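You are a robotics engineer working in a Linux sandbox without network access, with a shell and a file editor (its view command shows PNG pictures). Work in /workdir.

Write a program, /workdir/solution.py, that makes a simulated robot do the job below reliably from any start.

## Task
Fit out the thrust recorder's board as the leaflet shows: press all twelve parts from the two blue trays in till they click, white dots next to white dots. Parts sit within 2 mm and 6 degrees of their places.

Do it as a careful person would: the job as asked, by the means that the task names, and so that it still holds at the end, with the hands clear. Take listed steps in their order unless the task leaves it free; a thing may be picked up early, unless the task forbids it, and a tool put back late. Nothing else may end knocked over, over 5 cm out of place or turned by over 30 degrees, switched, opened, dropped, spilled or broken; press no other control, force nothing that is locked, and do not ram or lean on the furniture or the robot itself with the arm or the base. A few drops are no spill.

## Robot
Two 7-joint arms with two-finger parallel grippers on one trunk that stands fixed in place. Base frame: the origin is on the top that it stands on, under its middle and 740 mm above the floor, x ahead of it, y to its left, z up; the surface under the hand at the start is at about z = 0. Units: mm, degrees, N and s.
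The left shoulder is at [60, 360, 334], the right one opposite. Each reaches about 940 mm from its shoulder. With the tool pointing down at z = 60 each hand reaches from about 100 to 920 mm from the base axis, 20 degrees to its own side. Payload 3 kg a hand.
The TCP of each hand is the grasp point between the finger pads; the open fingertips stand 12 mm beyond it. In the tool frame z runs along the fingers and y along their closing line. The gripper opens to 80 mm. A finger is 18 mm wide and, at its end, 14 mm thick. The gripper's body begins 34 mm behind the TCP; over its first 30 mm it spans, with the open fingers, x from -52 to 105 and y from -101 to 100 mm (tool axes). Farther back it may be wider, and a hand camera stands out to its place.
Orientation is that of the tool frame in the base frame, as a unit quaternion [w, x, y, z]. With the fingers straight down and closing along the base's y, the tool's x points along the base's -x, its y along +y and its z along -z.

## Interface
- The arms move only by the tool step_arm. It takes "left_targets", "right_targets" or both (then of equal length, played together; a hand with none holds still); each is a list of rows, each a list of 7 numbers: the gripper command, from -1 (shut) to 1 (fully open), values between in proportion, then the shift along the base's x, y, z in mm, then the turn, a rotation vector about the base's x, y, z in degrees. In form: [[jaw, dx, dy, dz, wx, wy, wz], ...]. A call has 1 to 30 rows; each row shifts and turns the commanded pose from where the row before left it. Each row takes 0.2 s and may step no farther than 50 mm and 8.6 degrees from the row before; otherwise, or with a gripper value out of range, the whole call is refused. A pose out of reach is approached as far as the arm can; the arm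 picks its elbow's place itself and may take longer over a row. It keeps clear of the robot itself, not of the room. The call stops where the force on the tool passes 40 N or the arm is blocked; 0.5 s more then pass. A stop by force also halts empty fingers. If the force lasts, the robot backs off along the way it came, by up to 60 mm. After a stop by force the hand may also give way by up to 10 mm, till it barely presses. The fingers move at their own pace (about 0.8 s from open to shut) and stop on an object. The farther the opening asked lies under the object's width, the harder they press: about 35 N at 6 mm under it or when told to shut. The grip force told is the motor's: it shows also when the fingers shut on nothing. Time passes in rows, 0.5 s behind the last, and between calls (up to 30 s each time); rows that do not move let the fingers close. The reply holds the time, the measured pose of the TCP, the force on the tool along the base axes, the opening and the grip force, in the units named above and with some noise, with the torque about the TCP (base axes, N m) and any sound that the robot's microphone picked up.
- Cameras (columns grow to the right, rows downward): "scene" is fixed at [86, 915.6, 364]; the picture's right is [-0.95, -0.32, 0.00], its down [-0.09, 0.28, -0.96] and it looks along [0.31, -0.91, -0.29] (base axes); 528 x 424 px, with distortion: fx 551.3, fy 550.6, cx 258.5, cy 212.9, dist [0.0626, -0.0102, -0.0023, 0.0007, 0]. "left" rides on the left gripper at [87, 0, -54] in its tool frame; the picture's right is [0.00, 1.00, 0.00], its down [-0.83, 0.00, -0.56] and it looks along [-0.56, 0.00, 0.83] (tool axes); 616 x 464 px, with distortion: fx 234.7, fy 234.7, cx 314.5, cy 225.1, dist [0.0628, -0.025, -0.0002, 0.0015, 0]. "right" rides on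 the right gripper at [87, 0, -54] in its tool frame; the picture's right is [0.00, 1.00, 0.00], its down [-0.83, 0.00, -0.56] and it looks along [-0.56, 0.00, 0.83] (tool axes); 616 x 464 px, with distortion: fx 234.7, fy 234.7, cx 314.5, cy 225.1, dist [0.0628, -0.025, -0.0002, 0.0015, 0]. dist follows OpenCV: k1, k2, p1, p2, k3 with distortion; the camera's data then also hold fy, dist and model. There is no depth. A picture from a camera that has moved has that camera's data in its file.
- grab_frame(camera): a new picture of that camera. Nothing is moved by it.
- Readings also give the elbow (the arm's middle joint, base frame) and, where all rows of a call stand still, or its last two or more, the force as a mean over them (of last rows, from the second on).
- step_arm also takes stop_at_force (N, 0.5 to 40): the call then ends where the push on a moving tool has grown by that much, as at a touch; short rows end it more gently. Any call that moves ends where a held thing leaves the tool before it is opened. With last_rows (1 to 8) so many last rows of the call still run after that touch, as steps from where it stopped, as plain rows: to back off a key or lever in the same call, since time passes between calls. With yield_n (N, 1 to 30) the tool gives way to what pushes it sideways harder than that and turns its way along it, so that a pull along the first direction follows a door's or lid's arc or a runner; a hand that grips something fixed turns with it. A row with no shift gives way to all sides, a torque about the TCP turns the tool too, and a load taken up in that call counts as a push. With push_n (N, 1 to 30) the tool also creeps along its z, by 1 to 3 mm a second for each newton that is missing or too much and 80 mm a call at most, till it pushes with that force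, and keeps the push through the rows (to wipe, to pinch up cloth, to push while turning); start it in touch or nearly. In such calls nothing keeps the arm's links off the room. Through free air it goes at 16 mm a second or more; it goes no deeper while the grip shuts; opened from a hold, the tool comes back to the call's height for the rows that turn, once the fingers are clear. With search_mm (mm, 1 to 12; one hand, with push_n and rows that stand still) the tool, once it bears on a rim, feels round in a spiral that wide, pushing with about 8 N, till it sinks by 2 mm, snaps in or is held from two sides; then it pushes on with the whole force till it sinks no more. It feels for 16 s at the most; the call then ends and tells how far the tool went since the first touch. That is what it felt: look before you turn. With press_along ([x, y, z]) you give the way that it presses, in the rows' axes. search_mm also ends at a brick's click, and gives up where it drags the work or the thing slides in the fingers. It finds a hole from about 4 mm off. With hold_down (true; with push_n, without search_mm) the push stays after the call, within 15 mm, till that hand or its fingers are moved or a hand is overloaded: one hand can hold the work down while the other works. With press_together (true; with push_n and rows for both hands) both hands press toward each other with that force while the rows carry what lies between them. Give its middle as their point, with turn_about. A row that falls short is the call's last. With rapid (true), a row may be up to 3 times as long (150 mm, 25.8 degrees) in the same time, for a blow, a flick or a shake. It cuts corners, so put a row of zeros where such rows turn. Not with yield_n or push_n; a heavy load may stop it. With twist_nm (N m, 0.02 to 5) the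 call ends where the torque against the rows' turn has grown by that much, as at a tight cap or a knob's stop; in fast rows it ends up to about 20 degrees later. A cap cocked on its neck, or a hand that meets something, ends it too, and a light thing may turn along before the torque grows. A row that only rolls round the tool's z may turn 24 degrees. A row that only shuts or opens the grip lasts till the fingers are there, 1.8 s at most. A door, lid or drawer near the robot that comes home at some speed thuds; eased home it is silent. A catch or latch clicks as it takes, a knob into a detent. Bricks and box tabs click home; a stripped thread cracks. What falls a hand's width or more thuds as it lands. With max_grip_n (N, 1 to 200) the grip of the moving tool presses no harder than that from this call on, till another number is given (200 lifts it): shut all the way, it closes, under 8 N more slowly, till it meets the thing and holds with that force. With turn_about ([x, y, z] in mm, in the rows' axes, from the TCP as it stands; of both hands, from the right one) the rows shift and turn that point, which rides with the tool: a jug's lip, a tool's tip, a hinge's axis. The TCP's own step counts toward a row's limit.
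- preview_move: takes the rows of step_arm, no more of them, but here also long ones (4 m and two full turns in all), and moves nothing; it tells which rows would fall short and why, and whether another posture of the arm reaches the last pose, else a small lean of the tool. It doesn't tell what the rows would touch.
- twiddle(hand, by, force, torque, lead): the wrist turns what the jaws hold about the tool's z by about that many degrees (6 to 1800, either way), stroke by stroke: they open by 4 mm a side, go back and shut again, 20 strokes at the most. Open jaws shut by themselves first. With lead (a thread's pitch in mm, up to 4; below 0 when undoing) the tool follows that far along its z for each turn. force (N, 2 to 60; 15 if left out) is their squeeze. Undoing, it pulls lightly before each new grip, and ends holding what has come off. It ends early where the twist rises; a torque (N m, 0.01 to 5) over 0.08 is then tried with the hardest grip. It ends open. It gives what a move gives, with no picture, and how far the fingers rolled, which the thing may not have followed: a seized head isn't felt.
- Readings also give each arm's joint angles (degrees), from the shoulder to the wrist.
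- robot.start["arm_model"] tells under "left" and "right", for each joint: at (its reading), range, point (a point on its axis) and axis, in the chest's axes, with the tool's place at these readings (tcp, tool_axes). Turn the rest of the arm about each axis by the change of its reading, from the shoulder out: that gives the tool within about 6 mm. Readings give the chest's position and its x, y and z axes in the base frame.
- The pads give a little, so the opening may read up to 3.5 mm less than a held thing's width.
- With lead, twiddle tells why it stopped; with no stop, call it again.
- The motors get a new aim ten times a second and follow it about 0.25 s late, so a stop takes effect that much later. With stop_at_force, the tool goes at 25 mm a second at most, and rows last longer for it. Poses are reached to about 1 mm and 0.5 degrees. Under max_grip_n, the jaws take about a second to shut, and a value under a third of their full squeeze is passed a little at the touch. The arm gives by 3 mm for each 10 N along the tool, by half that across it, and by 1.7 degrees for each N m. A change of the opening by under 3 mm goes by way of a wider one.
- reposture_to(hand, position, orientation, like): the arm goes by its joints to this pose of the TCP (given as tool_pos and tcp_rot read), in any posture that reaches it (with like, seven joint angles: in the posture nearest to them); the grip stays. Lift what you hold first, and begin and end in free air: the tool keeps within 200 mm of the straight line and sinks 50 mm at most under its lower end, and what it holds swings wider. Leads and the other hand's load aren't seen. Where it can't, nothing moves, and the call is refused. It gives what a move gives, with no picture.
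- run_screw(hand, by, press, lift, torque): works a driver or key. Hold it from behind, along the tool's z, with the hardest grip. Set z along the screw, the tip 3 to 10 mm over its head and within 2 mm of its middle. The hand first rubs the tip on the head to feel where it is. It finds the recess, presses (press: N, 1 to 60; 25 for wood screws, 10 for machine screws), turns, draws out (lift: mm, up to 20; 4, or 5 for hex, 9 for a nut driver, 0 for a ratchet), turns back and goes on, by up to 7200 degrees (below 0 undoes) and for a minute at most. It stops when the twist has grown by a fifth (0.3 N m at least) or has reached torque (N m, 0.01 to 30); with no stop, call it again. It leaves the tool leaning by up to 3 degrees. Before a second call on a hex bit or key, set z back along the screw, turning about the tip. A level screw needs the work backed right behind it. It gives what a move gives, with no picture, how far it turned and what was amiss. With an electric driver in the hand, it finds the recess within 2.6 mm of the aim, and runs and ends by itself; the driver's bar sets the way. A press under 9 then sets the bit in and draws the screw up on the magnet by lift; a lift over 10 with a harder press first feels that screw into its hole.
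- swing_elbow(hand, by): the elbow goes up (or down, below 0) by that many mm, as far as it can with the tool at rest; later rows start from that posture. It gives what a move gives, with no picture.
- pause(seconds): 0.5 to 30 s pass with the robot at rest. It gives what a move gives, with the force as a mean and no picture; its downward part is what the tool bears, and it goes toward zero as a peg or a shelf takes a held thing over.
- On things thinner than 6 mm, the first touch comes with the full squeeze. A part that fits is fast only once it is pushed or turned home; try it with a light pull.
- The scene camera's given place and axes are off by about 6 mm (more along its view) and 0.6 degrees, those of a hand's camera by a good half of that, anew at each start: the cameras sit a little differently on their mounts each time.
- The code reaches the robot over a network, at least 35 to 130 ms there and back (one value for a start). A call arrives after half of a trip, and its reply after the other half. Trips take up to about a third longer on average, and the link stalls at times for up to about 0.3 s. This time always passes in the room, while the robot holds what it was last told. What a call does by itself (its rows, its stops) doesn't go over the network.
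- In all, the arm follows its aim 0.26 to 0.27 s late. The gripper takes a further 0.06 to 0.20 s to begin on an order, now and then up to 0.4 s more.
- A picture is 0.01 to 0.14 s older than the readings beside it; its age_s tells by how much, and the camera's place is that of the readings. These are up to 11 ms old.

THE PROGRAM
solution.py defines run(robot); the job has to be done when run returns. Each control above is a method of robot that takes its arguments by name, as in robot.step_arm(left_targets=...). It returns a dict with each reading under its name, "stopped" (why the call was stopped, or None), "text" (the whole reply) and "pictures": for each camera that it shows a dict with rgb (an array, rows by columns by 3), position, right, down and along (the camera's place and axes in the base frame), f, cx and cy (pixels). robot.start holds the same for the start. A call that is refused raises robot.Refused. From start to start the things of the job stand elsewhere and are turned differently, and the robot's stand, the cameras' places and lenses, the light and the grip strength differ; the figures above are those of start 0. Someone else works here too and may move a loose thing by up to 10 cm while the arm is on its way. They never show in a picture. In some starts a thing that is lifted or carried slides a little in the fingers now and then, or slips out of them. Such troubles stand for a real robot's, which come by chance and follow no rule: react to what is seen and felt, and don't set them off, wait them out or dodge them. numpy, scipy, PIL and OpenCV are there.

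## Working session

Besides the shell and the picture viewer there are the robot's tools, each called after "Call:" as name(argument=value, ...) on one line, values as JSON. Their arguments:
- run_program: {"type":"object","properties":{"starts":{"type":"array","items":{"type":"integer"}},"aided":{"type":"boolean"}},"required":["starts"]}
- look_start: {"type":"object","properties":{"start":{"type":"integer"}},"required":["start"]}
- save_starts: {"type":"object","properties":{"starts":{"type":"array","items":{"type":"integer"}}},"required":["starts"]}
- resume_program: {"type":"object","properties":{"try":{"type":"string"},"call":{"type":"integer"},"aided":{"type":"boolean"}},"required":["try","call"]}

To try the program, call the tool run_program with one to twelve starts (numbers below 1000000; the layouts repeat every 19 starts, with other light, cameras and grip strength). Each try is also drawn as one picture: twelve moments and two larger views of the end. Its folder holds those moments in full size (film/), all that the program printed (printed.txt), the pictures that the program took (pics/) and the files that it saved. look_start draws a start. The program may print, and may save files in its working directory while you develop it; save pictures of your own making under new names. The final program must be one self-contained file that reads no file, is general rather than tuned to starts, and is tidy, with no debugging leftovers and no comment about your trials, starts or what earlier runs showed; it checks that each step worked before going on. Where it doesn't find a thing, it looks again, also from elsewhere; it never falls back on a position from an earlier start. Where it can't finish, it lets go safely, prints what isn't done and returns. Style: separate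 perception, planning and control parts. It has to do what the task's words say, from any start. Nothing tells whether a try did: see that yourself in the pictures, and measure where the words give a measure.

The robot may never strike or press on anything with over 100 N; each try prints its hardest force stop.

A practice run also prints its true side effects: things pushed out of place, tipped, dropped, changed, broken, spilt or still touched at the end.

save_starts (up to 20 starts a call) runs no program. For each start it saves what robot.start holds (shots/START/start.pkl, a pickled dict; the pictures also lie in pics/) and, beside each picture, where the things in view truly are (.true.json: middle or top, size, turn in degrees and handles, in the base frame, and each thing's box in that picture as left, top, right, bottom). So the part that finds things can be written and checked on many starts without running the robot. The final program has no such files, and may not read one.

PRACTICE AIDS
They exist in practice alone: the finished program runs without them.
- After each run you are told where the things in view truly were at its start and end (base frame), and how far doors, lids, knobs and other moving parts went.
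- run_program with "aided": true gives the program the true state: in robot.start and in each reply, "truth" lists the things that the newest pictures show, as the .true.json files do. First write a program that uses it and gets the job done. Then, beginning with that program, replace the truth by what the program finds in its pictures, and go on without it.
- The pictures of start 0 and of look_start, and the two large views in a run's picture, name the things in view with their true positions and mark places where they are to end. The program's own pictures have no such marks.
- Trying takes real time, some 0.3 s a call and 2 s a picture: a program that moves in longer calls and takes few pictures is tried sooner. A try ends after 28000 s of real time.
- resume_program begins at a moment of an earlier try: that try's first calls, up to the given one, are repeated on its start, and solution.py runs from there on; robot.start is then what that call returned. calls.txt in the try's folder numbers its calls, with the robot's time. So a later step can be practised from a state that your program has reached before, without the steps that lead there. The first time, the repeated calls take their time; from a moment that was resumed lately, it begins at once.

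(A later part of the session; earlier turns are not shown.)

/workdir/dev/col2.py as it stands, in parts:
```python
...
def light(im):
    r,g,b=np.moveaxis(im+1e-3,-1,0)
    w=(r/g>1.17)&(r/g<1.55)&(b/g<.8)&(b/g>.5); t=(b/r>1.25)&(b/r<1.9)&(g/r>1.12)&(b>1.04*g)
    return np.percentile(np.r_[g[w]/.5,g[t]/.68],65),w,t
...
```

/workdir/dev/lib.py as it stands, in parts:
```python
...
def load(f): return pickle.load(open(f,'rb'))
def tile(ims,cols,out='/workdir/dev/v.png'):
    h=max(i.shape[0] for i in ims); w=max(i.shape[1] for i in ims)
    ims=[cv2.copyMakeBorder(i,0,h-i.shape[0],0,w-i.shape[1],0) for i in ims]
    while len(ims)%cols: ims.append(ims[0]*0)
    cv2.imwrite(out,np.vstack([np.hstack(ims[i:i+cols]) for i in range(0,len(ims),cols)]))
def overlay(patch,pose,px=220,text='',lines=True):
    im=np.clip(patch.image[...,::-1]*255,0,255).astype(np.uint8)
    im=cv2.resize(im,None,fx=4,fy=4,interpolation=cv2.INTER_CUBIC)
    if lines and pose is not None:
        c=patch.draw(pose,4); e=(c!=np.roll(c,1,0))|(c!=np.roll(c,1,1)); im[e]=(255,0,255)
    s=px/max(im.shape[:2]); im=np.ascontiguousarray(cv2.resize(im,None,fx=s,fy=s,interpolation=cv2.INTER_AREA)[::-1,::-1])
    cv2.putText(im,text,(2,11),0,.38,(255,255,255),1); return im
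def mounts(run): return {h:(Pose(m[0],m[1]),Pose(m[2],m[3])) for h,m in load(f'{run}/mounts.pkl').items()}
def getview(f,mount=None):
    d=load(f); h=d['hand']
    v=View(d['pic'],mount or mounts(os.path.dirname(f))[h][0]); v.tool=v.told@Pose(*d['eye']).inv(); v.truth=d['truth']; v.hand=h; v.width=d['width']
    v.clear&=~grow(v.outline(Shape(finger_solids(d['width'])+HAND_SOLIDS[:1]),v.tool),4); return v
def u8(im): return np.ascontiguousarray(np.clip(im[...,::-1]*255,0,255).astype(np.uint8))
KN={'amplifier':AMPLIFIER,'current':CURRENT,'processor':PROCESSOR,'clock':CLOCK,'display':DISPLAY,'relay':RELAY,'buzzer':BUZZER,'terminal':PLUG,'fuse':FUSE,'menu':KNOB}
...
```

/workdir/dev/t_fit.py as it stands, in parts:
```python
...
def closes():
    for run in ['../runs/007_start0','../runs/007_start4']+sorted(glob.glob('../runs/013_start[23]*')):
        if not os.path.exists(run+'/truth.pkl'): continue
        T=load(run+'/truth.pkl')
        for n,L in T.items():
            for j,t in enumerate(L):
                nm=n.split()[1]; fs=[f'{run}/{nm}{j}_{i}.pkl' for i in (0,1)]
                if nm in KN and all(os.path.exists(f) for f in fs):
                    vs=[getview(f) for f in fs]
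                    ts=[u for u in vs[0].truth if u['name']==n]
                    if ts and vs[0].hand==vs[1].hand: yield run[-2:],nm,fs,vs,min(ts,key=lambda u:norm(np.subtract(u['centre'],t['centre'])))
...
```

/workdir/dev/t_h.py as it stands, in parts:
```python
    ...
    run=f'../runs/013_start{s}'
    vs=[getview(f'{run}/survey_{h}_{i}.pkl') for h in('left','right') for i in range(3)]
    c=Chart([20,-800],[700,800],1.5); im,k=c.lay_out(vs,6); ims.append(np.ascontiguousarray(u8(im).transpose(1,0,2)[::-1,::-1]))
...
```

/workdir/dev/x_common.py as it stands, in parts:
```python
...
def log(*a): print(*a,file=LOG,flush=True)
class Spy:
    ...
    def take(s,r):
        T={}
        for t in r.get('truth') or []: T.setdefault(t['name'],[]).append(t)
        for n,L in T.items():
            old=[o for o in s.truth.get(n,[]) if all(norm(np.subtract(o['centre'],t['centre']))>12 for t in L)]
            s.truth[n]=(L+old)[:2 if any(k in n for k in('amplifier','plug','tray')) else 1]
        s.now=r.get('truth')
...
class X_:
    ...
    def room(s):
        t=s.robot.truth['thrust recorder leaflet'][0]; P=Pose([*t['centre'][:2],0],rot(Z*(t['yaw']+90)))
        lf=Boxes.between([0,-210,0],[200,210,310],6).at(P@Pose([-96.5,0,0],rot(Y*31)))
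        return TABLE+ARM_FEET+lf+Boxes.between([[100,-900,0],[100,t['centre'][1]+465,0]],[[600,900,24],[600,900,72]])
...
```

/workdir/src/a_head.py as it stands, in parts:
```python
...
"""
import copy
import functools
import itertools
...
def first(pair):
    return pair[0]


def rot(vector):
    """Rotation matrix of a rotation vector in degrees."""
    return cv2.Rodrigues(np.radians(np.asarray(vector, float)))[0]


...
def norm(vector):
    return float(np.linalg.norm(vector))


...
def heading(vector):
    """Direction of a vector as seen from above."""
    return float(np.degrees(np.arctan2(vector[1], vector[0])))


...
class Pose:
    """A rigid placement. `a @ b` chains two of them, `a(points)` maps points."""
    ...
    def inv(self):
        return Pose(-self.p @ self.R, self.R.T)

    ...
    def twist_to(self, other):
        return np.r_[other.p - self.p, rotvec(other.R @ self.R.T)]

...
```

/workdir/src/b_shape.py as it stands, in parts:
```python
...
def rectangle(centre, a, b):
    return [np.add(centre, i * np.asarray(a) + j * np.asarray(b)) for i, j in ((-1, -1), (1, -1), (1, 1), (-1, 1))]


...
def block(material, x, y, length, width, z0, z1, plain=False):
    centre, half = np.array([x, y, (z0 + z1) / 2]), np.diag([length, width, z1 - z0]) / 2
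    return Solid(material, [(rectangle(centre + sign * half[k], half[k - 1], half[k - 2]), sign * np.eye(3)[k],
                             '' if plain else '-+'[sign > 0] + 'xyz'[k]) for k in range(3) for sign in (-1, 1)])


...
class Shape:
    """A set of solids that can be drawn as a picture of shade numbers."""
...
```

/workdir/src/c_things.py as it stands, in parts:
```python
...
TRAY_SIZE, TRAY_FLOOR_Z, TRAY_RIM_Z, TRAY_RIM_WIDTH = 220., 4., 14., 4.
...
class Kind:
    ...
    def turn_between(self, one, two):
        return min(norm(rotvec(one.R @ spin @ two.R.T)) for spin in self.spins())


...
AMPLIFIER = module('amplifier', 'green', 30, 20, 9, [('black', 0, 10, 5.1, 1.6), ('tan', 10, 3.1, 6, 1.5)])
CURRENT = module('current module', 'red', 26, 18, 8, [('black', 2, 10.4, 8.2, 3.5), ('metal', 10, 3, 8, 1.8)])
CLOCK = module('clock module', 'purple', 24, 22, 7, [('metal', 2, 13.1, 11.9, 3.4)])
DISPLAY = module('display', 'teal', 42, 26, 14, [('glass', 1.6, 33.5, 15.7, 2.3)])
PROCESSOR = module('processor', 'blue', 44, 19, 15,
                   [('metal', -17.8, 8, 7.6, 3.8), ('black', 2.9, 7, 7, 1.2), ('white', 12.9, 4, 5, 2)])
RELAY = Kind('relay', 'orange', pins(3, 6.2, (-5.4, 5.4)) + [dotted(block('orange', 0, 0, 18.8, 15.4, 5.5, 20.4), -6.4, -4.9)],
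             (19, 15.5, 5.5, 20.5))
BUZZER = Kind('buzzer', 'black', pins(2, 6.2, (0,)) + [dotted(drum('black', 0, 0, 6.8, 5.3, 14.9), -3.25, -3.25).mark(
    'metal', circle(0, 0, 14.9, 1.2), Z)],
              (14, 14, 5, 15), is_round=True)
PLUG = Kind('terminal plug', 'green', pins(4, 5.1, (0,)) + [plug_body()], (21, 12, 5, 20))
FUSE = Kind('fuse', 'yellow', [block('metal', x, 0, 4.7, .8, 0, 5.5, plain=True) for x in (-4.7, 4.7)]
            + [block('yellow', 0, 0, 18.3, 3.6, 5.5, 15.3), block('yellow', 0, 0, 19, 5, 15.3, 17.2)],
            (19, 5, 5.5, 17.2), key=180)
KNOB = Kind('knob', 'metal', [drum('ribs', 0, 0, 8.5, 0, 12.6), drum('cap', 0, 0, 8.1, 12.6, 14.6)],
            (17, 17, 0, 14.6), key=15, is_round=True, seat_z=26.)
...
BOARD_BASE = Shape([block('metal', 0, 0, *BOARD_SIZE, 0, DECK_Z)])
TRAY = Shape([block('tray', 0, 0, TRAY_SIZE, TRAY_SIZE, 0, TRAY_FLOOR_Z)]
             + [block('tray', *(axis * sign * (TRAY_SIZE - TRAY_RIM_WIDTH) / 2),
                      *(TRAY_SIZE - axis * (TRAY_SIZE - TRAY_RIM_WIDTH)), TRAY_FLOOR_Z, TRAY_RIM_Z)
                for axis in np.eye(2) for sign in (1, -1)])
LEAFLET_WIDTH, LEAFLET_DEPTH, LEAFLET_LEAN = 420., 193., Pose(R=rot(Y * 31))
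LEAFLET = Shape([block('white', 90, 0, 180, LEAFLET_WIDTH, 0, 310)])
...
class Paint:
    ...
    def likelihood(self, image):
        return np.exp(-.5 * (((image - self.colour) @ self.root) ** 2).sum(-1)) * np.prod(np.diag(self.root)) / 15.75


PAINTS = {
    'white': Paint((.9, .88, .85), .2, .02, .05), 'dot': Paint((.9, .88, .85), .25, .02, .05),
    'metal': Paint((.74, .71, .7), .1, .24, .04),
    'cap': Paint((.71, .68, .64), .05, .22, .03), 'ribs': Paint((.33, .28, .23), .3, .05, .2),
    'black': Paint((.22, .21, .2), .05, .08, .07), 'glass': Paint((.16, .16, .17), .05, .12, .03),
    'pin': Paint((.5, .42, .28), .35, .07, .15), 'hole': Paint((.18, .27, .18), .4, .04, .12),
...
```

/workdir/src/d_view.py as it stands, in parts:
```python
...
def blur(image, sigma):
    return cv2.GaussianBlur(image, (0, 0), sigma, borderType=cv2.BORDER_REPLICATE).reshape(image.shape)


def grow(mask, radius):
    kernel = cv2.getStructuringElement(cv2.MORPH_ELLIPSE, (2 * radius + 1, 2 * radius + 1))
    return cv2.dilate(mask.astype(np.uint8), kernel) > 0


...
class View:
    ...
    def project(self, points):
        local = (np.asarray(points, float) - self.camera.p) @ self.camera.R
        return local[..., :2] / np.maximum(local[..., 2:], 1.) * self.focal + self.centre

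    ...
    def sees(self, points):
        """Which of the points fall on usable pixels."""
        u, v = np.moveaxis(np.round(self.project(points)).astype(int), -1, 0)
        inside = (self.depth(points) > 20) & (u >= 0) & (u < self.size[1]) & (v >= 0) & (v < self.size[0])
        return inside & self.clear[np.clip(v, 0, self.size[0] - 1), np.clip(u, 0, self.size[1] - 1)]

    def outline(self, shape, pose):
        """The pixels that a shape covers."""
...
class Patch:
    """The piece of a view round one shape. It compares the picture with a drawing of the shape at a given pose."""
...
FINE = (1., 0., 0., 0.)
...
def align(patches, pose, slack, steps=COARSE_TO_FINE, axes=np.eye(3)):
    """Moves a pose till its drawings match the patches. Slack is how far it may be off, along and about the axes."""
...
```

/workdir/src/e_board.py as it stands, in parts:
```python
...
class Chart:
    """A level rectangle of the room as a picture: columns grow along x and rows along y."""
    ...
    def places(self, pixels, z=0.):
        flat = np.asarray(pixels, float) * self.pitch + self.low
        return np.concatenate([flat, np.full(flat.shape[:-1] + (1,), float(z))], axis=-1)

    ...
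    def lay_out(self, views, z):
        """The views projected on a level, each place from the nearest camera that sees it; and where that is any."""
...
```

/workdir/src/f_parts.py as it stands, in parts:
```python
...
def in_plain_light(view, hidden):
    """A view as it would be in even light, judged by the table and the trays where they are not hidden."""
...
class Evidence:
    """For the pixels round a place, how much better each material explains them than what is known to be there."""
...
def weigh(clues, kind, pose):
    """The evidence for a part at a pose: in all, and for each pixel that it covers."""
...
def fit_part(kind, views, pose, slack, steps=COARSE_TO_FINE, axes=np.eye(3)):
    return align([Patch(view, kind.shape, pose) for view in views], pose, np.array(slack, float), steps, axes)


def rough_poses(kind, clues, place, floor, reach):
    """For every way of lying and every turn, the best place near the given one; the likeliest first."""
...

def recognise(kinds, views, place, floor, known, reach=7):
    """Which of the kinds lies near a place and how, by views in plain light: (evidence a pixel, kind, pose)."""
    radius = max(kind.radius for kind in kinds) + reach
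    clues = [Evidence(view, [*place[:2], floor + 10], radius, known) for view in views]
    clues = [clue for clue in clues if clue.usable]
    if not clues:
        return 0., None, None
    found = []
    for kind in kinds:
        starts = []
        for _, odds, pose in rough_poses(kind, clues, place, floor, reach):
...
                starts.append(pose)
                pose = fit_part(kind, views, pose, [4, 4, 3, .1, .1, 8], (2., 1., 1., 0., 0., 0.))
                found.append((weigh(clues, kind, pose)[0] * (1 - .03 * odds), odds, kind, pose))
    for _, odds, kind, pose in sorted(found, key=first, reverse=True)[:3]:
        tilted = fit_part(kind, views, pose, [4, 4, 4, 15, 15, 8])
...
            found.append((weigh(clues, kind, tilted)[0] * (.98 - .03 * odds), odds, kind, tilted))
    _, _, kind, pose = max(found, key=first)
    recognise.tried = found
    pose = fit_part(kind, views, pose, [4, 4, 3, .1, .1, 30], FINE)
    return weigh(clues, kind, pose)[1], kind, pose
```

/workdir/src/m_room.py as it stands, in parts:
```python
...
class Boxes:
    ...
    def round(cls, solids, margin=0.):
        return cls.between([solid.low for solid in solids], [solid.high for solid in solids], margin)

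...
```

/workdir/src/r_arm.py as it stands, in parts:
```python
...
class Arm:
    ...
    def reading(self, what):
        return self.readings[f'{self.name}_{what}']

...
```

```bash
cd /workdir && export OMP_NUM_THREADS=1 OPENBLAS_NUM_THREADS=1 && python3 - <<'E'
s=open('src/f_parts.py').read()
i=s.index('def recognise')
s=s[:i]+'''Finding = collections.namedtuple('Finding', 'kind pose strength margin')


def recognise(kinds, views, place, floor, known, reach=7):
    """Which of the kinds lies near a place, and how, by views in plain light. None if none of them does.

    The finding's strength is its evidence for each pixel, its margin the share by which it beats any other reading.
    """
    radius = max(kind.radius for kind in kinds) + reach
    clues = [Evidence(view, [*place[:2], floor + 10], radius, known) for view in views]
    clues = [clue for clue in clues if clue.usable]
    if len(clues) < min(len(views), 2):
        return None
    found = []
    for kind in kinds:
        starts = []
        for _, odds, pose in rough_poses(kind, clues, place, floor, reach):
            if len(starts) < 6 and all(kind.turn_between(pose, other) > 35 for other in starts):
                starts.append(pose)
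                pose = fit_part(kind, views, pose, [4, 4, 3, .1, .1, 8], (2., 1., 1., 0., 0., 0.))
                found.append((weigh(clues, kind, pose)[0] * (1 - .03 * odds), odds, kind, pose))
    for _, odds, kind, pose in sorted(found, key=first, reverse=True)[:3]:
        tilted = fit_part(kind, views, pose, [4, 4, 4, 15, 15, 8])
        if norm(pose.twist_to(tilted)[3:5]) > 7 + 8 * kind.is_round:
            found.append((weigh(clues, kind, tilted)[0] * (.98 - .03 * odds), odds, kind, tilted))
    evidence, _, kind, pose = max(found, key=first)
    rival = max([0] + [one[0] for one in found if one[2] is not kind or kind.turn_between(one[3], pose) > 45])
    pose = fit_part(kind, views, pose, [4, 4, 3, .1, .1, 30], FINE)
    strength = min(weigh([clue], kind, pose)[1] for clue in clues)
    return Finding(kind, pose, strength, 1 - rival / evidence) if strength > 1.2 else None
'''
open('src/f_parts.py','w').write(s)
s=open('src/a_head.py').read()
s=s.replace("import copy\n","import collections\nimport copy\n")
open('src/a_head.py','w').write(s)
E
cat > src/g_survey.py <<'E'


# ======================================================================================================================
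# Perception: the whole table
# ======================================================================================================================

LOOKALIKES = (  # the kinds that look alike from afar, their colours, and how many parts of them there are
    ((DISPLAY,), ('teal',), 1), ((PROCESSOR,), ('blue',), 1), ((CLOCK,), ('purple',), 1), ((CURRENT,), ('red',), 1),
    ((AMPLIFIER, PLUG), ('green',), 4), ((RELAY,), ('orange',), 1), ((FUSE,), ('yellow',), 1),
    ((KNOB, BUZZER), ('cap', 'black'), 2))


def disc(radius):
    kernel = cv2.getStructuringElement(cv2.MORPH_ELLIPSE, (2 * int(radius) + 1,) * 2).astype(np.float32)
    return kernel / kernel.sum()


def shrink(mask, radius):
    return ~grow(~mask, radius)


def blobs(mask, least):
    """The connected pieces of a mask that have at least so many pixels, the largest first."""
    _, labels, stats, _ = cv2.connectedComponentsWithStats(mask.astype(np.uint8))
    areas = stats[1:, cv2.CC_STAT_AREA]
    return [labels == k + 1 for k in np.argsort(-areas) if areas[k] >= least]


class Overview:
    """Views of the whole table from above, laid out on one chart."""

    def __init__(self, views, board):
        self.board = board
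        self.views = [in_plain_light(view, view.outline(BOARD_BASE, board)) for view in views]
        self.chart = Chart([70, board.p[1] - 850], [680, board.p[1] + 850], 1.5)
        self.wood, self.tray = ([PAINTS[name].likelihood(view.rgb) for view in self.views] for name in ('wood', 'tray'))

    def layers(self, images, z):
        """An image for each view, projected on a level; and for each how much it counts, more when seen from above."""
        grid = self.chart.grid(z)
        layers, weights = [], []
        for view, image in zip(self.views, images):
            layers.append(cv2.remap(image.astype(np.float32), view.project(grid).astype(np.float32), None, cv2.INTER_LINEAR))
            weights.append(view.sees(grid) * (view.camera.p[2] / np.linalg.norm(grid - view.camera.p, axis=2)) ** 10)
        return np.array(layers), np.array(weights)

    def merged(self, images, z):
        layers, weights = self.layers(images, z)
        return (layers * weights).sum(0) / (weights.sum(0) + 1e-9)

    def covered_by(self, shape, pose, z):
        return self.merged([view.outline(shape, pose) for view in self.views], z) > .15

    def footprint(self, shape, pose):
        local = pose.inv()(self.chart.grid(0))[..., :2]
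        return ((local > shape.bounds[0, :2]) & (local < shape.bounds[1, :2])).all(2)

    def find_trays(self):
        mask = self.merged([tray > wood + .5 for tray, wood in zip(self.tray, self.wood)], TRAY_RIM_Z / 2) > .5
        trays = []
        for blob in blobs(grow(shrink(shrink(grow(mask, 3), 3), 12), 12), 10000)[:2]:
            middle, _, yaw = cv2.minAreaRect(np.argwhere(blob)[:, ::-1].astype(np.float32))
            pose = Pose(self.chart.places(middle), rot(Z * yaw))
            near = sorted(self.views, key=lambda view: norm(view.camera.p - pose.p))[:2]
            trays.append(align([Patch(view, TRAY, pose) for view in near], pose, np.array([5, 5, .1, .01, .01, 2]),
                               (2., 2., 1., 1., 0., 0.)))
        return trays

    def find_leaflet(self):
        """The middle of the leaflet's lower edge: where a white strip of its width borders on something else."""
        white = self.merged([(np.ptp(view.rgb, axis=2) < .22 * view.rgb.max(2)) & (view.rgb.max(2) > .45)
                             for view in self.views], 0)
        half = int(LEAFLET_WIDTH / 2 / self.chart.pitch)
        pattern = np.zeros((2 * half + 41, 161), np.float32)
        pattern[8:-8, 74:90] = -1
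        pattern[20:-20, 80:90] = 1
        found = []
        for yaw in np.arange(-25, 25.1, .5):
            turned = cv2.warpAffine(pattern, cv2.getRotationMatrix2D((80, half + 20), -yaw, 1), pattern.shape[::-1])
            _, score, _, corner = cv2.minMaxLoc(cv2.matchTemplate(np.pad(white, ((0, 0), (0, 70))), turned, cv2.TM_CCORR))
            found.append((score, Pose(self.chart.places(np.add(corner, (79.5, half + 20))), rot(Z * yaw))))
        return max(found, key=first)[1]

    def find_clutter(self, leaflet):
        """Where bulky things other than the board and the leaflet stand, and between which y the table is seen."""
        layers, weights = self.layers([blur(np.float32(wood + tray > .3), 1.) for wood, tray in zip(self.wood, self.tray)], 0)
        bare = ((layers > .5) & (weights > 0)).any(0)
        known = self.footprint(BOARD_BASE, self.board) | self.footprint(LEAFLET, leaflet)
        clutter = grow(shrink(shrink(grow((weights > 0).any(0) & ~bare & ~grow(known, 3), 2), 2), 12), 12)
        rows = np.flatnonzero(bare.sum(1) > 60)
        return clutter, self.chart.low[1] + self.chart.pitch * rows[[0, -1]]

    def find_parts(self, excluded, seated):
        """For each group of lookalikes, the places where one may lie, the likeliest first, each with its evidence."""
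        found, free = {}, ~excluded
        for kinds, colours, count in LOOKALIKES:
            count -= sum(socket.kind in kinds for socket in seated)
            evidence = self.merged([np.clip(np.log((sum(PAINTS[name].likelihood(view.rgb) for name in colours) + .3)
                                                   / (wood + tray + .3)), 0, 4)
                                    for view, wood, tray in zip(self.views, self.wood, self.tray)], 10)
            radius = max(kind.radius for kind in kinds) / self.chart.pitch
            inner, wide = (cv2.filter2D(evidence * free, -1, disc(share * radius)) for share in (.85, 1.8))
            score = blur(inner - wide, 2.) * free
            found[kinds] = []
            for rank in range(count + 2 if count > 0 else 0):
                _, strength, _, pixel = cv2.minMaxLoc(score.astype(np.float32))
                near = np.linalg.norm(self.chart.grid(0) - self.chart.places(pixel), axis=2) / self.chart.pitch
                score[near < radius] = 0
                if rank < count:
                    free &= near > .8 * radius
                found[kinds].append((strength, self.chart.places(pixel, 10)))
        return found, free
E
cd dev; cat > t_sur.py <<'E'
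from lib import *
ims=[]
for run in ['../runs/007_start0','../runs/007_start4']+sorted(glob.glob('../runs/013_start[23]*')):
    if not os.path.exists(run+'/truth.pkl'): continue
    vs=[getview(f'{run}/survey_{h}_{i}.pkl') for h in('left','right') for i in range(3)]
    T={}
    for v in vs:
        for t in v.truth:
            L=T.setdefault(t['name'],[])
            if all(norm(np.subtract(o['centre'],t['centre']))>12 for o in L): L.append(t)
    board=mounts(run)['left'][1]; t0=time.time()
    o=Overview(vs,board); trays=o.find_trays(); lf=o.find_leaflet(); cl,span=o.find_clutter(lf)
    ex=grow(cl,3)|grow(o.covered_by(BOARD_BASE,board,10),2)|grow(o.covered_by(LEAFLET,lf@LEAFLET_LEAN,10),2)
    F,free=o.find_parts(ex,())
    print(run[-2:],'t %.1f'%(time.time()-t0),'trays',[ (min((p.p-t['centre'] for n in T if 'tray' in n for t in T[n]),key=norm)[:2].round(1).tolist(),round((heading(p.R[:,0])+45)%90-45,1)) for p in trays],'leaf',(lf([96.5,0,0])-T['thrust recorder leaflet'][0]['centre'])[:2],heading(lf.R[:,0])-90-T['thrust recorder leaflet'][0]['yaw'],span)
    out=[]
    for kinds,L in F.items():
        P=[np.array(t['centre']) for n in T if KN.get(n.split()[1]) in kinds for t in T[n]]
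        out.append(' '.join('%.1f%s'%(s,(lambda d:'(%d)'%round(d) if d<14 else '-')(min(norm((p-q)[:2]) for q in P))) for s,p in L))
    print('   ',' | '.join(out))
    im=u8(o.chart.lay_out(o.views,5)[0]); im[cl]=im[cl]//2+np.array([127,0,127],np.uint8); im[~free&~cl]//=2
    ims.append(cv2.resize(np.ascontiguousarray(im.transpose(1,0,2)[::-1,::-1]),None,fx=.6,fy=.6,interpolation=cv2.INTER_AREA))
tile(ims,2)
E
python3 t_sur.py
```

```text
Traceback (most recent call last):
  File "/workdir/dev/t_sur.py", line 12, in <module>
    o=Overview(vs,board); trays=o.find_trays(); lf=o.find_leaflet(); cl,span=o.find_clutter(lf)
                                                   ~~~~~~~~~~~~~~^^
  File "/workdir/src/g_survey.py", line 80, in find_leaflet
    _, score, _, corner = cv2.minMaxLoc(cv2.matchTemplate(np.pad(white, ((0, 0), (0, 70))), turned, cv2.TM_CCORR))
                                        ~~~~~~~~~~~~~~~~~^^^^^^^^^^^^^^^^^^^^^^^^^^^^^^^^^^^^^^^^^^^^^^^^^^^^^^^^
cv2.error: OpenCV(4.12.0) /io/opencv/modules/imgproc/src/templmatch.cpp:1168: error: (-215:Assertion failed) (depth == CV_8U || depth == CV_32F) && type == _templ.type() && _img.dims() <= 2 in function 'matchTemplate'
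```

View /workdir/dev/v.png

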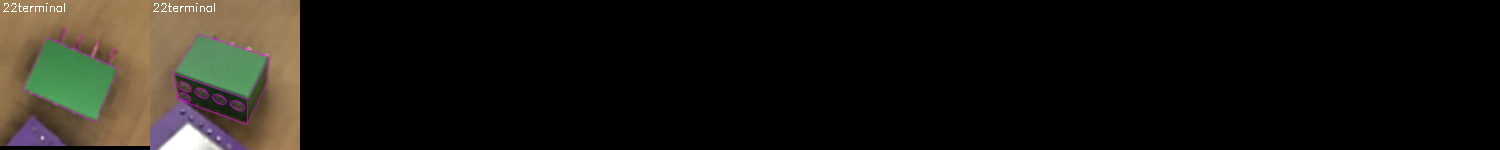

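```bash
cd /workdir && export OMP_NUM_THREADS=1 OPENBLAS_NUM_THREADS=1 && python3 - <<'E'
s=open('src/g_survey.py').read()
i=s.index("    def layers(self"); j=s.index("    def covered_by")
s=s[:i]+'''    def layers(self, images, z):
        """An image for each view, projected on a level; and for each how much it counts, more when seen from above."""
        if z not in self.levels:
            grid = self.chart.grid(z)
            self.levels[z] = ([view.project(grid).astype(np.float32) for view in self.views], np.float32(
                [view.sees(grid) * (view.camera.p[2] / np.linalg.norm(grid - view.camera.p, axis=2)) ** 10
                 for view in self.views]))
        maps, weights = self.levels[z]
        return np.array([cv2.remap(np.float32(image), pixels, None, cv2.INTER_LINEAR)
                         for image, pixels in zip(images, maps)]), weights

    def merged(self, images, z):
        layers, weights = self.layers(images, z)
        return (layers * weights).sum(0) / (weights.sum(0) + 1e-9)

'''+s[j:]
s=s.replace("        self.board = board\n","        self.board, self.levels = board, {}\n").replace("TRAY_RIM_Z / 2) > .5","10) > .5")
s=s.replace("near = np.linalg.norm(self.chart.grid(0) - self.chart.places(pixel), axis=2) / self.chart.pitch","near = np.hypot(*(np.indices(score.shape) - np.reshape(pixel[::-1], (2, 1, 1))))")
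open('src/g_survey.py','w').write(s)
E
cd dev; python3 t_sur.py
```

```text
t0 t 7.7 trays [([0.1, 0.1], 0.1), ([-1.1, -1.0], -0.0)] leaf [2.25 2.67] 0.0 [-769.33  834.17]
    1.5- 1.5- 1.2- | 1.1(2) 0.3- 0.2- | 1.1(1) 0.3- 0.2- | 1.4(2) 0.3- 0.2- | 1.8(2) 1.7(1) 1.5(2) 1.4(3) 0.3- 0.3- | 1.5(2) 0.2- 0.1- | 1.5- 1.4(2) 1.0- | 1.8- 1.5- 1.5- 1.4-
t4 t 8.6 trays [([0.0, -0.0], -0.0), ([0.6, -1.9], -0.1)] leaf [ 2.25 -2.68] -0.5 [-719.34  836.16]
    1.0- 0.9- 0.8(2) | 1.2(4) 0.3- 0.3- | 1.4(1) 0.3- 0.2- | 1.2(3) 0.3- 0.1- | 1.8(0) 1.6(1) 1.3(3) 1.3(2) 0.4- 0.3- | 1.7(1) 0.3- 0.2- | 1.5- 1.3- 1.2- | 1.9- 1.7- 1.7- 1.6-
20 t 8.1 trays [([-0.0, -0.6], -0.1), ([-0.1, 0.9], -0.0)] leaf [ 1.74 -0.27] 0.0 [-819.59  770.41]
    1.5- 1.4- 1.3- | 1.4(2) 0.3- 0.3- | 1.0(3) 0.2- 0.1- | 1.5(2) 0.3- 0.2- | 1.9(1) 1.5(3) 1.4(2) 1.2(2) 0.4- 0.3- | 2.3(3) 0.4(13) 0.3(14) | 1.5- 1.2- 0.9- | 1.7- 1.7- 1.6- 1.6-
21 t 7.6 trays [([1.1, 0.6], 0.0), ([-0.0, 0.2], 0.1)] leaf [ 2.25 -0.42] 0.0 [-766.42  841.58]
    1.0(1) 0.7- 0.6- | 1.3(5) 0.3- 0.2- | 1.4(2) 0.4- 0.3- | 1.4(1) 0.3- 0.2- | 1.8(1) 1.6(1) 1.3(3) 1.3(3) 0.4- 0.3- | 1.4(2) 0.1- 0.1- | 1.5- 1.3(3) 1.0- | 1.7- 1.7(1) 1.7- 1.5-
22 t 8.6 trays [([-0.7, -0.4], -0.1), ([-1.7, 0.8], 0.1)] leaf [0.25 0.53] -0.5 [-818.31  777.69]
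    1.5- 1.3- 1.3- | 1.2(4) 0.3- 0.3- | 1.2(2) 0.3- 0.2- | 1.3(2) 0.3- 0.1- | 1.9(2) 1.8(1) 1.5(4) 1.4(2) 0.5- 0.3- | 2.2(2) 0.5- 0.4- | 1.8- 1.1(4) 1.1- | 1.8- 1.6- 1.4- 1.4-
23 t 8.0 trays [([-0.1, -0.3], -0.0), ([-0.9, 1.0], -0.0)] leaf [2.25 0.92] 0.0 [-718.58  842.92]
    1.2- 1.0- 0.8(4) | 1.1(2) 0.2- 0.2- | 1.4(2) 0.3- 0.2- | 1.4(2) 0.3- 0.1- | 1.8(1) 1.6(2) 1.4(3) 1.3(2) 0.4- 0.3- | 1.7(3) 0.3- 0.1- | 1.5- 1.3- 1.2(2) | 1.9- 1.7- 1.7- 1.6(2)
27 t 7.8 trays [([1.0, 0.3], -0.0), ([-0.7, 0.1], 0.0)] leaf [1.66 0.45] -0.5 [-817.34  777.16]
    2.0- 1.9- 1.8- | 1.1(1) 0.2- 0.2- | 1.3(2) 0.2- 0.2- | 1.6(1) 0.4- 0.2- | 1.9(2) 1.9(2) 1.3(4) 1.3(3) 0.4- 0.3- | 1.6(1) 0.2- 0.1- | 1.7- 1.5(2) 1.1- | 1.7- 1.6- 1.5- 1.5(1)
29 t 7.9 trays [([1.4, -0.9], 0.0), ([-0.3, 0.3], -0.0)] leaf [ 2.19 -2.71] 0.0 [-769.84  839.66]
    0.9(1) 0.8- 0.5- | 1.0(4) 0.3- 0.1- | 1.3(2) 0.3- 0.2- | 1.5(1) 0.3- 0.2- | 1.9(1) 1.6(3) 1.6(3) 1.1(3) 0.5- 0.3- | 1.8(3) 0.2- 0.2(14) | 1.5- 0.9- 0.8(5) | 1.7- 1.7(3) 1.5- 1.5-
33 t 7.7 trays [([-0.4, -0.2], 0.0), ([0.7, 0.4], -0.1)] leaf [2.25 1.76] 0.0 [-668.74  829.76]
    0.8- 0.7(2) 0.3- | 1.1(3) 0.3- 0.2- | 1.2(3) 0.2- 0.2- | 1.3(1) 0.2- 0.2- | 1.8(2) 1.8(2) 1.2(2) 1.2(3) 0.5- 0.3- | 2.3(1) 0.4- 0.3- | 1.6- 1.2- 1.1- | 1.9- 1.8- 1.7- 1.6(1)
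```

View /workdir/dev/v.png

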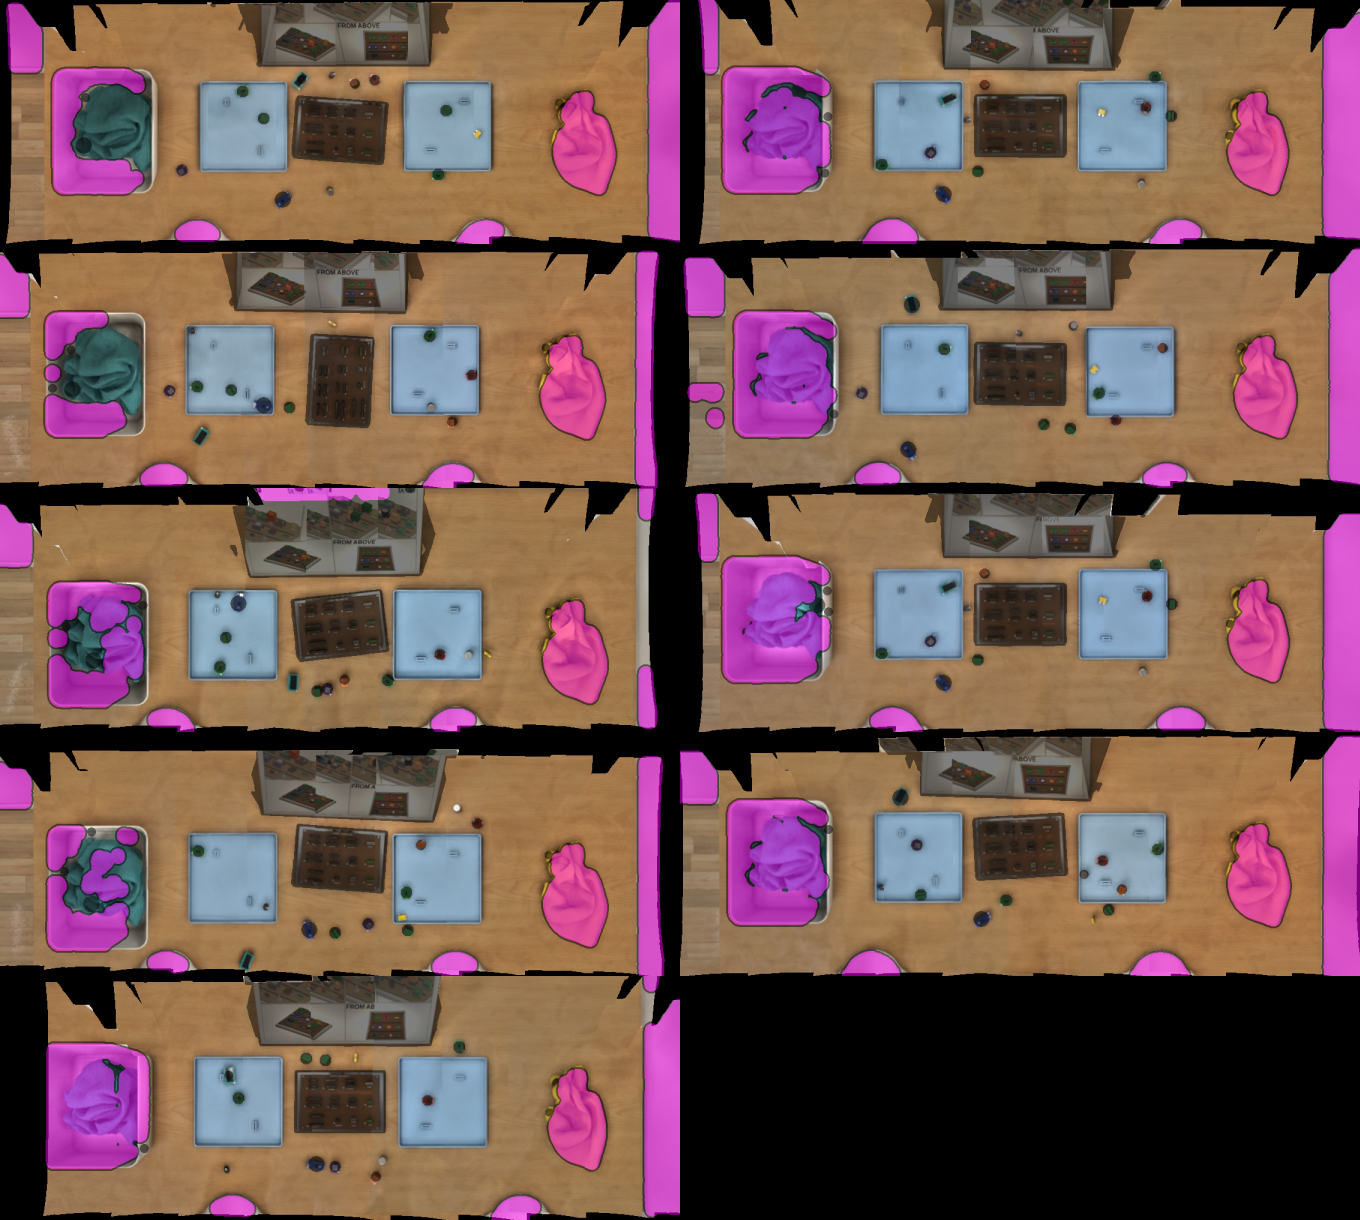

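```bash
cd /workdir && export OMP_NUM_THREADS=1 OPENBLAS_NUM_THREADS=1 && python3 - <<'E'
s=open('src/g_survey.py').read()
i=s.index("    def find_clutter"); 
s=s[:i]+'''    def find_table(self):
        """Between which y the table is seen."""
        rows = np.flatnonzero((self.merged([wood > .3 for wood in self.wood], 0) > .5).sum(1) > 60)
        return self.chart.low[1] + self.chart.pitch * rows[[0, -1]]

    def find_clutter(self, known):
        """Where bulky things stand that are none of the known ones; and the same with their thin ends."""
        strange = (self.merged([wood < .3 for wood in self.wood], 0) > .4) & ~known
        strange = shrink(grow(strange, 2), 2)
        bulk = grow(shrink(strange, 12), 12)
        whole = bulk
        for _ in range(12):
            whole = grow(whole, 2) & strange
        return bulk, whole

    def find_parts(self, weight, seated):
        """For each group of lookalikes, the places where one may lie, the likeliest first, each with its evidence.

        `weight` tells for each place how likely a loose part is there. Also gives the places that these parts take.
        """
        found, taken = {}, np.zeros(self.chart.size, bool)
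        for kinds, colours, count in LOOKALIKES:
            count -= sum(socket.kind in kinds for socket in seated)
            evidence = self.merged([np.clip(np.log((sum(PAINTS[name].likelihood(view.rgb) for name in colours) + .3)
                                                   / (wood + tray + .3)), 0, 4)
                                    for view, wood, tray in zip(self.views, self.wood, self.tray)], 10)
            radius = max(kind.radius for kind in kinds) / self.chart.pitch
            inner, wide = (cv2.filter2D(evidence * (weight > 0) * ~taken, -1, disc(share * radius)) for share in (.85, 1.8))
            score = np.float32(blur(inner - wide, 2.) * weight * ~taken)
            found[kinds] = []
            for rank in range(count + 2 if count > 0 else 0):
                _, strength, _, pixel = cv2.minMaxLoc(score)
                distance = np.hypot(*(np.indices(score.shape) - np.reshape(pixel[::-1], (2, 1, 1))))
                score[distance < radius] = 0
                taken |= (distance < .9 * radius) & (rank < count)
                found[kinds].append((strength, self.chart.places(pixel, 10)))
        return found, taken

    def find_holders(self, tray, taken):
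        """The small slotted stands on a tray's floor, each as its pose and its size."""
        dark = self.merged([np.log(cv2.medianBlur(np.uint8(np.clip(view.rgb[..., 2] * 200, 1, 255)), 21) / 200
                                   / (view.rgb[..., 2] + .01)) for view in self.views], 10)
        floor = shrink(self.footprint(TRAY, tray), 10) & ~grow(taken, 2)
        holders = []
        for blob in blobs(shrink(grow((dark > .14) & floor, 2), 2), 14):
            middle, size, yaw = cv2.minAreaRect(np.argwhere(blob)[:, ::-1].astype(np.float32))
            holders.append((Pose(self.chart.places(middle), rot(Z * yaw)), np.add(size, 1) * self.chart.pitch))
        return holders
'''
open('src/g_survey.py','w').write(s)
s=open('dev/t_sur.py').read()
s=s.replace("cl,span=o.find_clutter(lf)","span=o.find_table()")
s=s.replace("    ex=grow(cl,3)|grow(o.covered_by(BOARD_BASE,board,10),2)|grow(o.covered_by(LEAFLET,lf@LEAFLET_LEAN,10),2)\n    F,free=o.find_parts(ex,())",
"""    ex=grow(o.covered_by(BOARD_BASE,board,10)|o.covered_by(LEAFLET,lf@LEAFLET_LEAN,10),2)
    bulk,cl=o.find_clutter(ex|np.any([grow(o.footprint(TRAY,t),5) for t in trays],axis=0))
    F,taken=o.find_parts(np.where(ex|bulk,0,np.where(grow(cl,5),.2,1)),()); free=~(ex|taken)
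    H=[(t,h) for t in trays for h in o.find_holders(t,taken)]""")
s=s.replace("    ims.append(","    for t,(p,sz) in H: cv2.polylines(im,[np.int32(o.chart.pixels(p(rectangle([0,0,0],X*sz[0]/2,Y*sz[1]/2))).round())],True,(0,0,255))\n    print('    ',[((p.p-t.p)[:2].round().astype(int).tolist(),sorted(sz.round().astype(int).tolist())) for t,(p,sz) in H])\n    ims.append(")
s=s.replace("    print(run[-2:],'t","    if 0: print(run[-2:],'t")
open('dev/t_sur.py','w').write(s)
E
cd dev; python3 t_sur.py
```

```text
    0.7(3) 0.2- 0.1- | 1.1(2) 0.3- 0.2- | 1.1(1) 0.3- 0.2- | 1.4(2) 0.3- 0.2- | 1.8(2) 1.7(1) 1.5(2) 1.4(3) 0.3- 0.3- | 1.5(2) 0.2- 0.1- | 1.4(2) 0.3- 0.3- | 1.2- 1.1(3) 1.1- 1.0-
     [([-58, 41], [10, 30]), ([58, -43], [11, 27]), ([-58, -42], [15, 26]), ([59, 42], [15, 18])]
    0.8(2) 0.3- 0.3- | 1.2(4) 0.3- 0.3- | 1.4(1) 0.3- 0.2- | 1.2(3) 0.3- 0.1- | 1.8(0) 1.6(1) 1.3(3) 1.3(2) 0.4- 0.3- | 1.7(1) 0.3- 0.2- | 1.1(2) 0.3- 0.2- | 1.6(2) 1.2- 1.2(2) 1.0-
     [([-57, 41], [9, 30]), ([61, -39], [15, 21]), ([59, 42], [15, 16]), ([-50, -42], [8, 16])]
    0.9(2) 0.3- 0.2- | 1.4(2) 0.3- 0.3- | 1.0(3) 0.2- 0.1- | 1.5(2) 0.3- 0.2- | 1.9(1) 1.5(3) 1.4(2) 1.2(2) 0.4- 0.3- | 2.3(3) 0.4(13) 0.3(14) | 0.8(0) 0.5- 0.4- | 1.3- 1.3- 1.3(3) 1.2-
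     [([61, -43], [16, 28]), ([-56, 41], [10, 28]), ([-86, 9], [16, 23]), ([-58, -43], [15, 26]), ([62, 41], [15, 20]), ([91, 90], [6, 10])]
    1.0(1) 0.3- 0.3- | 1.3(5) 0.3- 0.2- | 1.4(2) 0.4- 0.3- | 1.4(1) 0.3- 0.2- | 1.8(1) 1.6(1) 1.3(3) 1.3(3) 0.4- 0.3- | 1.4(2) 0.1- 0.1(14) | 1.3(3) 0.4- 0.4- | 1.7(1) 1.4- 1.3- 1.2-
     [([-58, -43], [14, 26]), ([60, 42], [15, 18]), ([-57, 39], [10, 27]), ([63, -45], [11, 25])]
    0.8(2) 0.2- 0.2- | 1.2(4) 0.3- 0.3- | 1.2(2) 0.3- 0.2- | 1.3(2) 0.3- 0.1- | 1.9(2) 1.8(1) 1.5(4) 1.4(2) 0.5- 0.3- | 2.2(2) 0.5- 0.4- | 1.1(4) 0.5- 0.5- | 1.3(3) 1.3- 1.2- 1.2-
     [([-55, 42], [14, 32]), ([64, -43], [15, 27]), ([-57, -42], [16, 27]), ([63, 40], [16, 20]), ([92, 40], [6, 20])]
    0.8(4) 0.3- 0.2- | 1.1(2) 0.2- 0.2- | 1.4(2) 0.3- 0.2- | 1.4(2) 0.3- 0.1- | 1.8(1) 1.6(2) 1.4(3) 1.3(2) 0.4- 0.3- | 1.7(3) 0.3- 0.1- | 1.2(2) 0.3- 0.2- | 1.6(2) 1.4- 1.3- 1.2(4)
     [([-57, 42], [12, 30]), ([63, -42], [9, 15]), ([61, 41], [15, 18]), ([-50, -43], [11, 19])]
    0.9(4) 0.3- 0.3- | 1.1(1) 0.2- 0.2- | 1.3(2) 0.2- 0.2- | 1.6(1) 0.4- 0.2- | 1.9(2) 1.9(2) 1.3(4) 1.3(3) 0.4- 0.3- | 1.6(1) 0.2- 0.1- | 1.5(2) 0.6- 0.5- | 1.5(1) 1.3- 1.3- 1.2-
     [([-57, -43], [15, 26]), ([-72, -83], [20, 22]), ([63, 42], [14, 16]), ([-56, 41], [12, 30]), ([64, -43], [13, 27])]
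    0.9(1) 0.3- 0.2- | 1.0(4) 0.3- 0.1- | 1.3(2) 0.3- 0.2- | 1.5(1) 0.3- 0.2- | 1.9(1) 1.6(3) 1.6(3) 1.1(3) 0.5- 0.3- | 1.8(3) 0.2- 0.2(14) | 0.8(5) 0.4- 0.4- | 1.7(3) 1.0- 1.0- 0.9-
     [([-56, -44], [12, 26]), ([62, 41], [15, 16]), ([-72, 91], [9, 18]), ([-56, 41], [13, 30]), ([64, -43], [15, 30])]
    0.7(2) 0.3- 0.2- | 1.1(3) 0.3- 0.2- | 1.2(3) 0.2- 0.2- | 1.3(1) 0.2- 0.2- | 1.8(2) 1.8(2) 1.2(2) 1.2(3) 0.5- 0.3- | 2.3(1) 0.4- 0.3- | 1.0(2) 0.3- 0.2(12) | 1.6- 1.6(1) 1.2- 1.1-
     [([-56, 42], [12, 30]), ([63, -43], [13, 29]), ([-57, -44], [15, 26])]
```

View /workdir/dev/v.png

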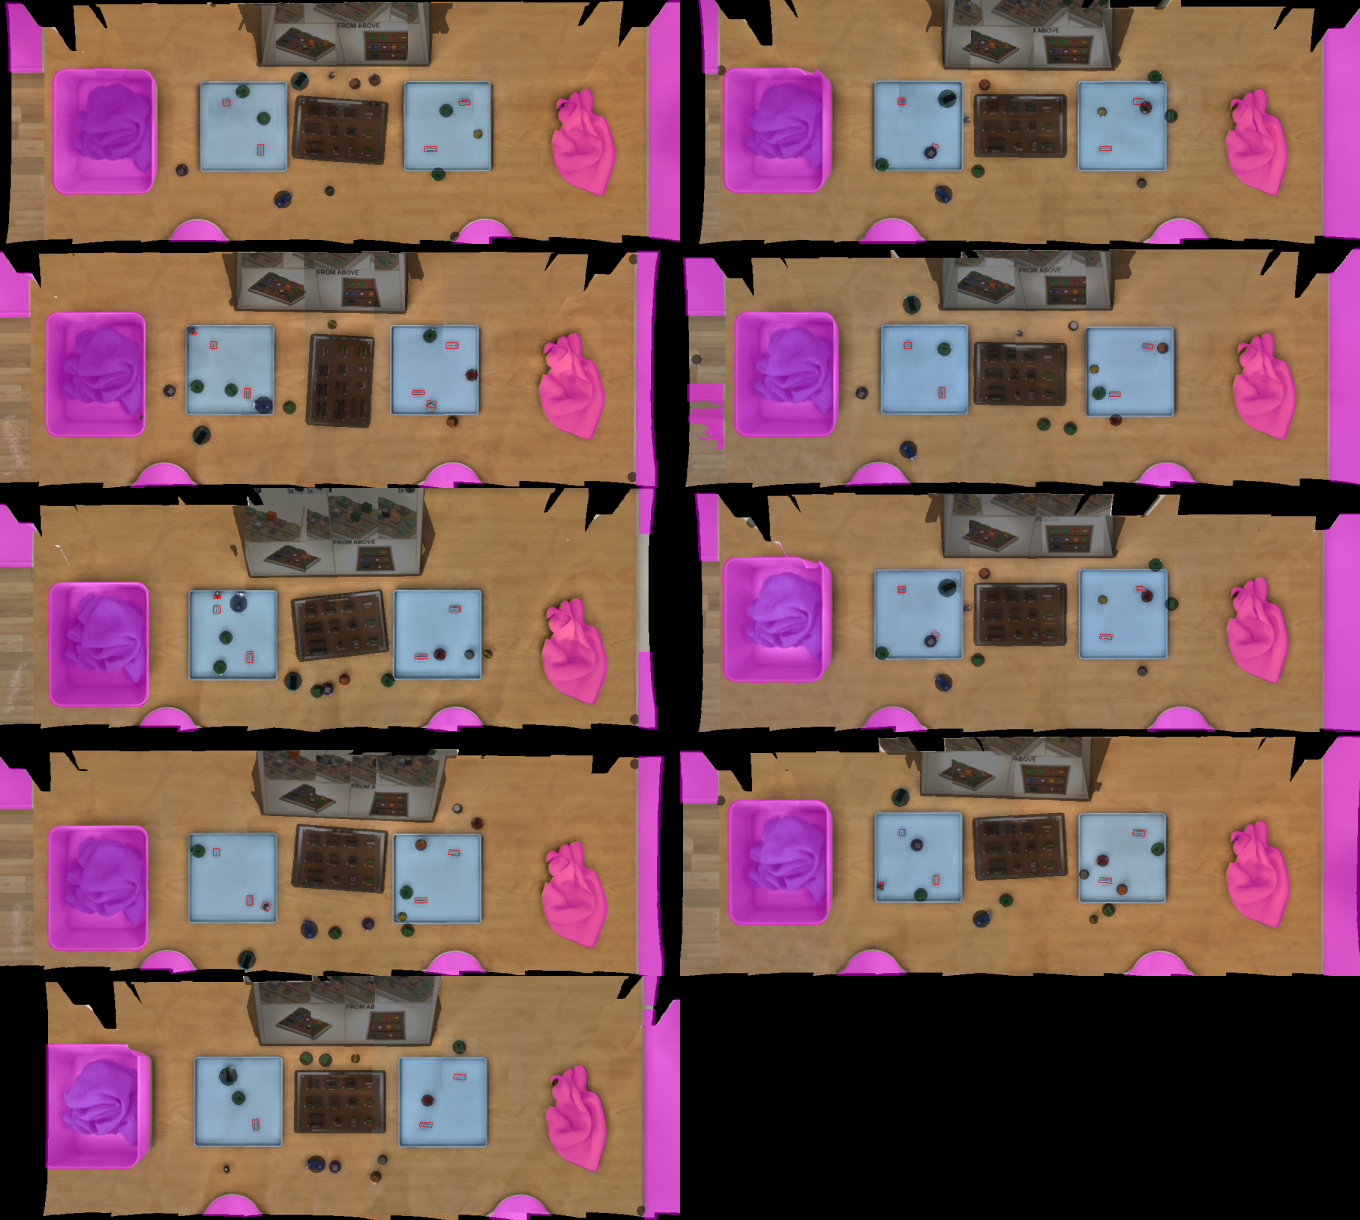

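```bash
cd /workdir/dev && export OMP_NUM_THREADS=1 OPENBLAS_NUM_THREADS=1 && cat > t_h2.py <<'E'
from lib import *
ims=[]
H=[('module',(-60,-42),(24,9)),('module',(60,42),(14,9)),('parts',(-60,42),(9,26)),('parts',(60,-42),(9,24))]
for nm,off,sz in H:
    C=[]
    for run in ['../runs/007_start0','../runs/007_start4']+sorted(glob.glob('../runs/013_start[23]*')):
        if not os.path.exists(run+'/truth.pkl'): continue
        T=load(run+'/truth.pkl'); c=np.array(T[f'blue {nm} tray'][0]['centre'])*[1,1,0]+[*off,0]
        for f in glob.glob(run+'/*[01]_[01].pkl'):
            p=np.array(load(f)['pic']['position'])
            if norm(p-c)<165: C.append((norm(p-c),f,c))
    got=[]
    for d,f,c in sorted(C,key=first):
        v=getview(f); sh=Shape([block('tray',0,0,*sz,4,12)])
        if v.sees(c+sh.box).all(): got.append((v,c))
        if len(got)==14: break
    res=[]
    for v,c in got[:7]: ims.append(overlay(Patch(v,sh,Pose(c),16),Pose(c),210))
    while len(ims)%7: ims.append(ims[-1]*0)
tile(ims,7)
E
python3 t_h2.py
```

```text
(no output)
```

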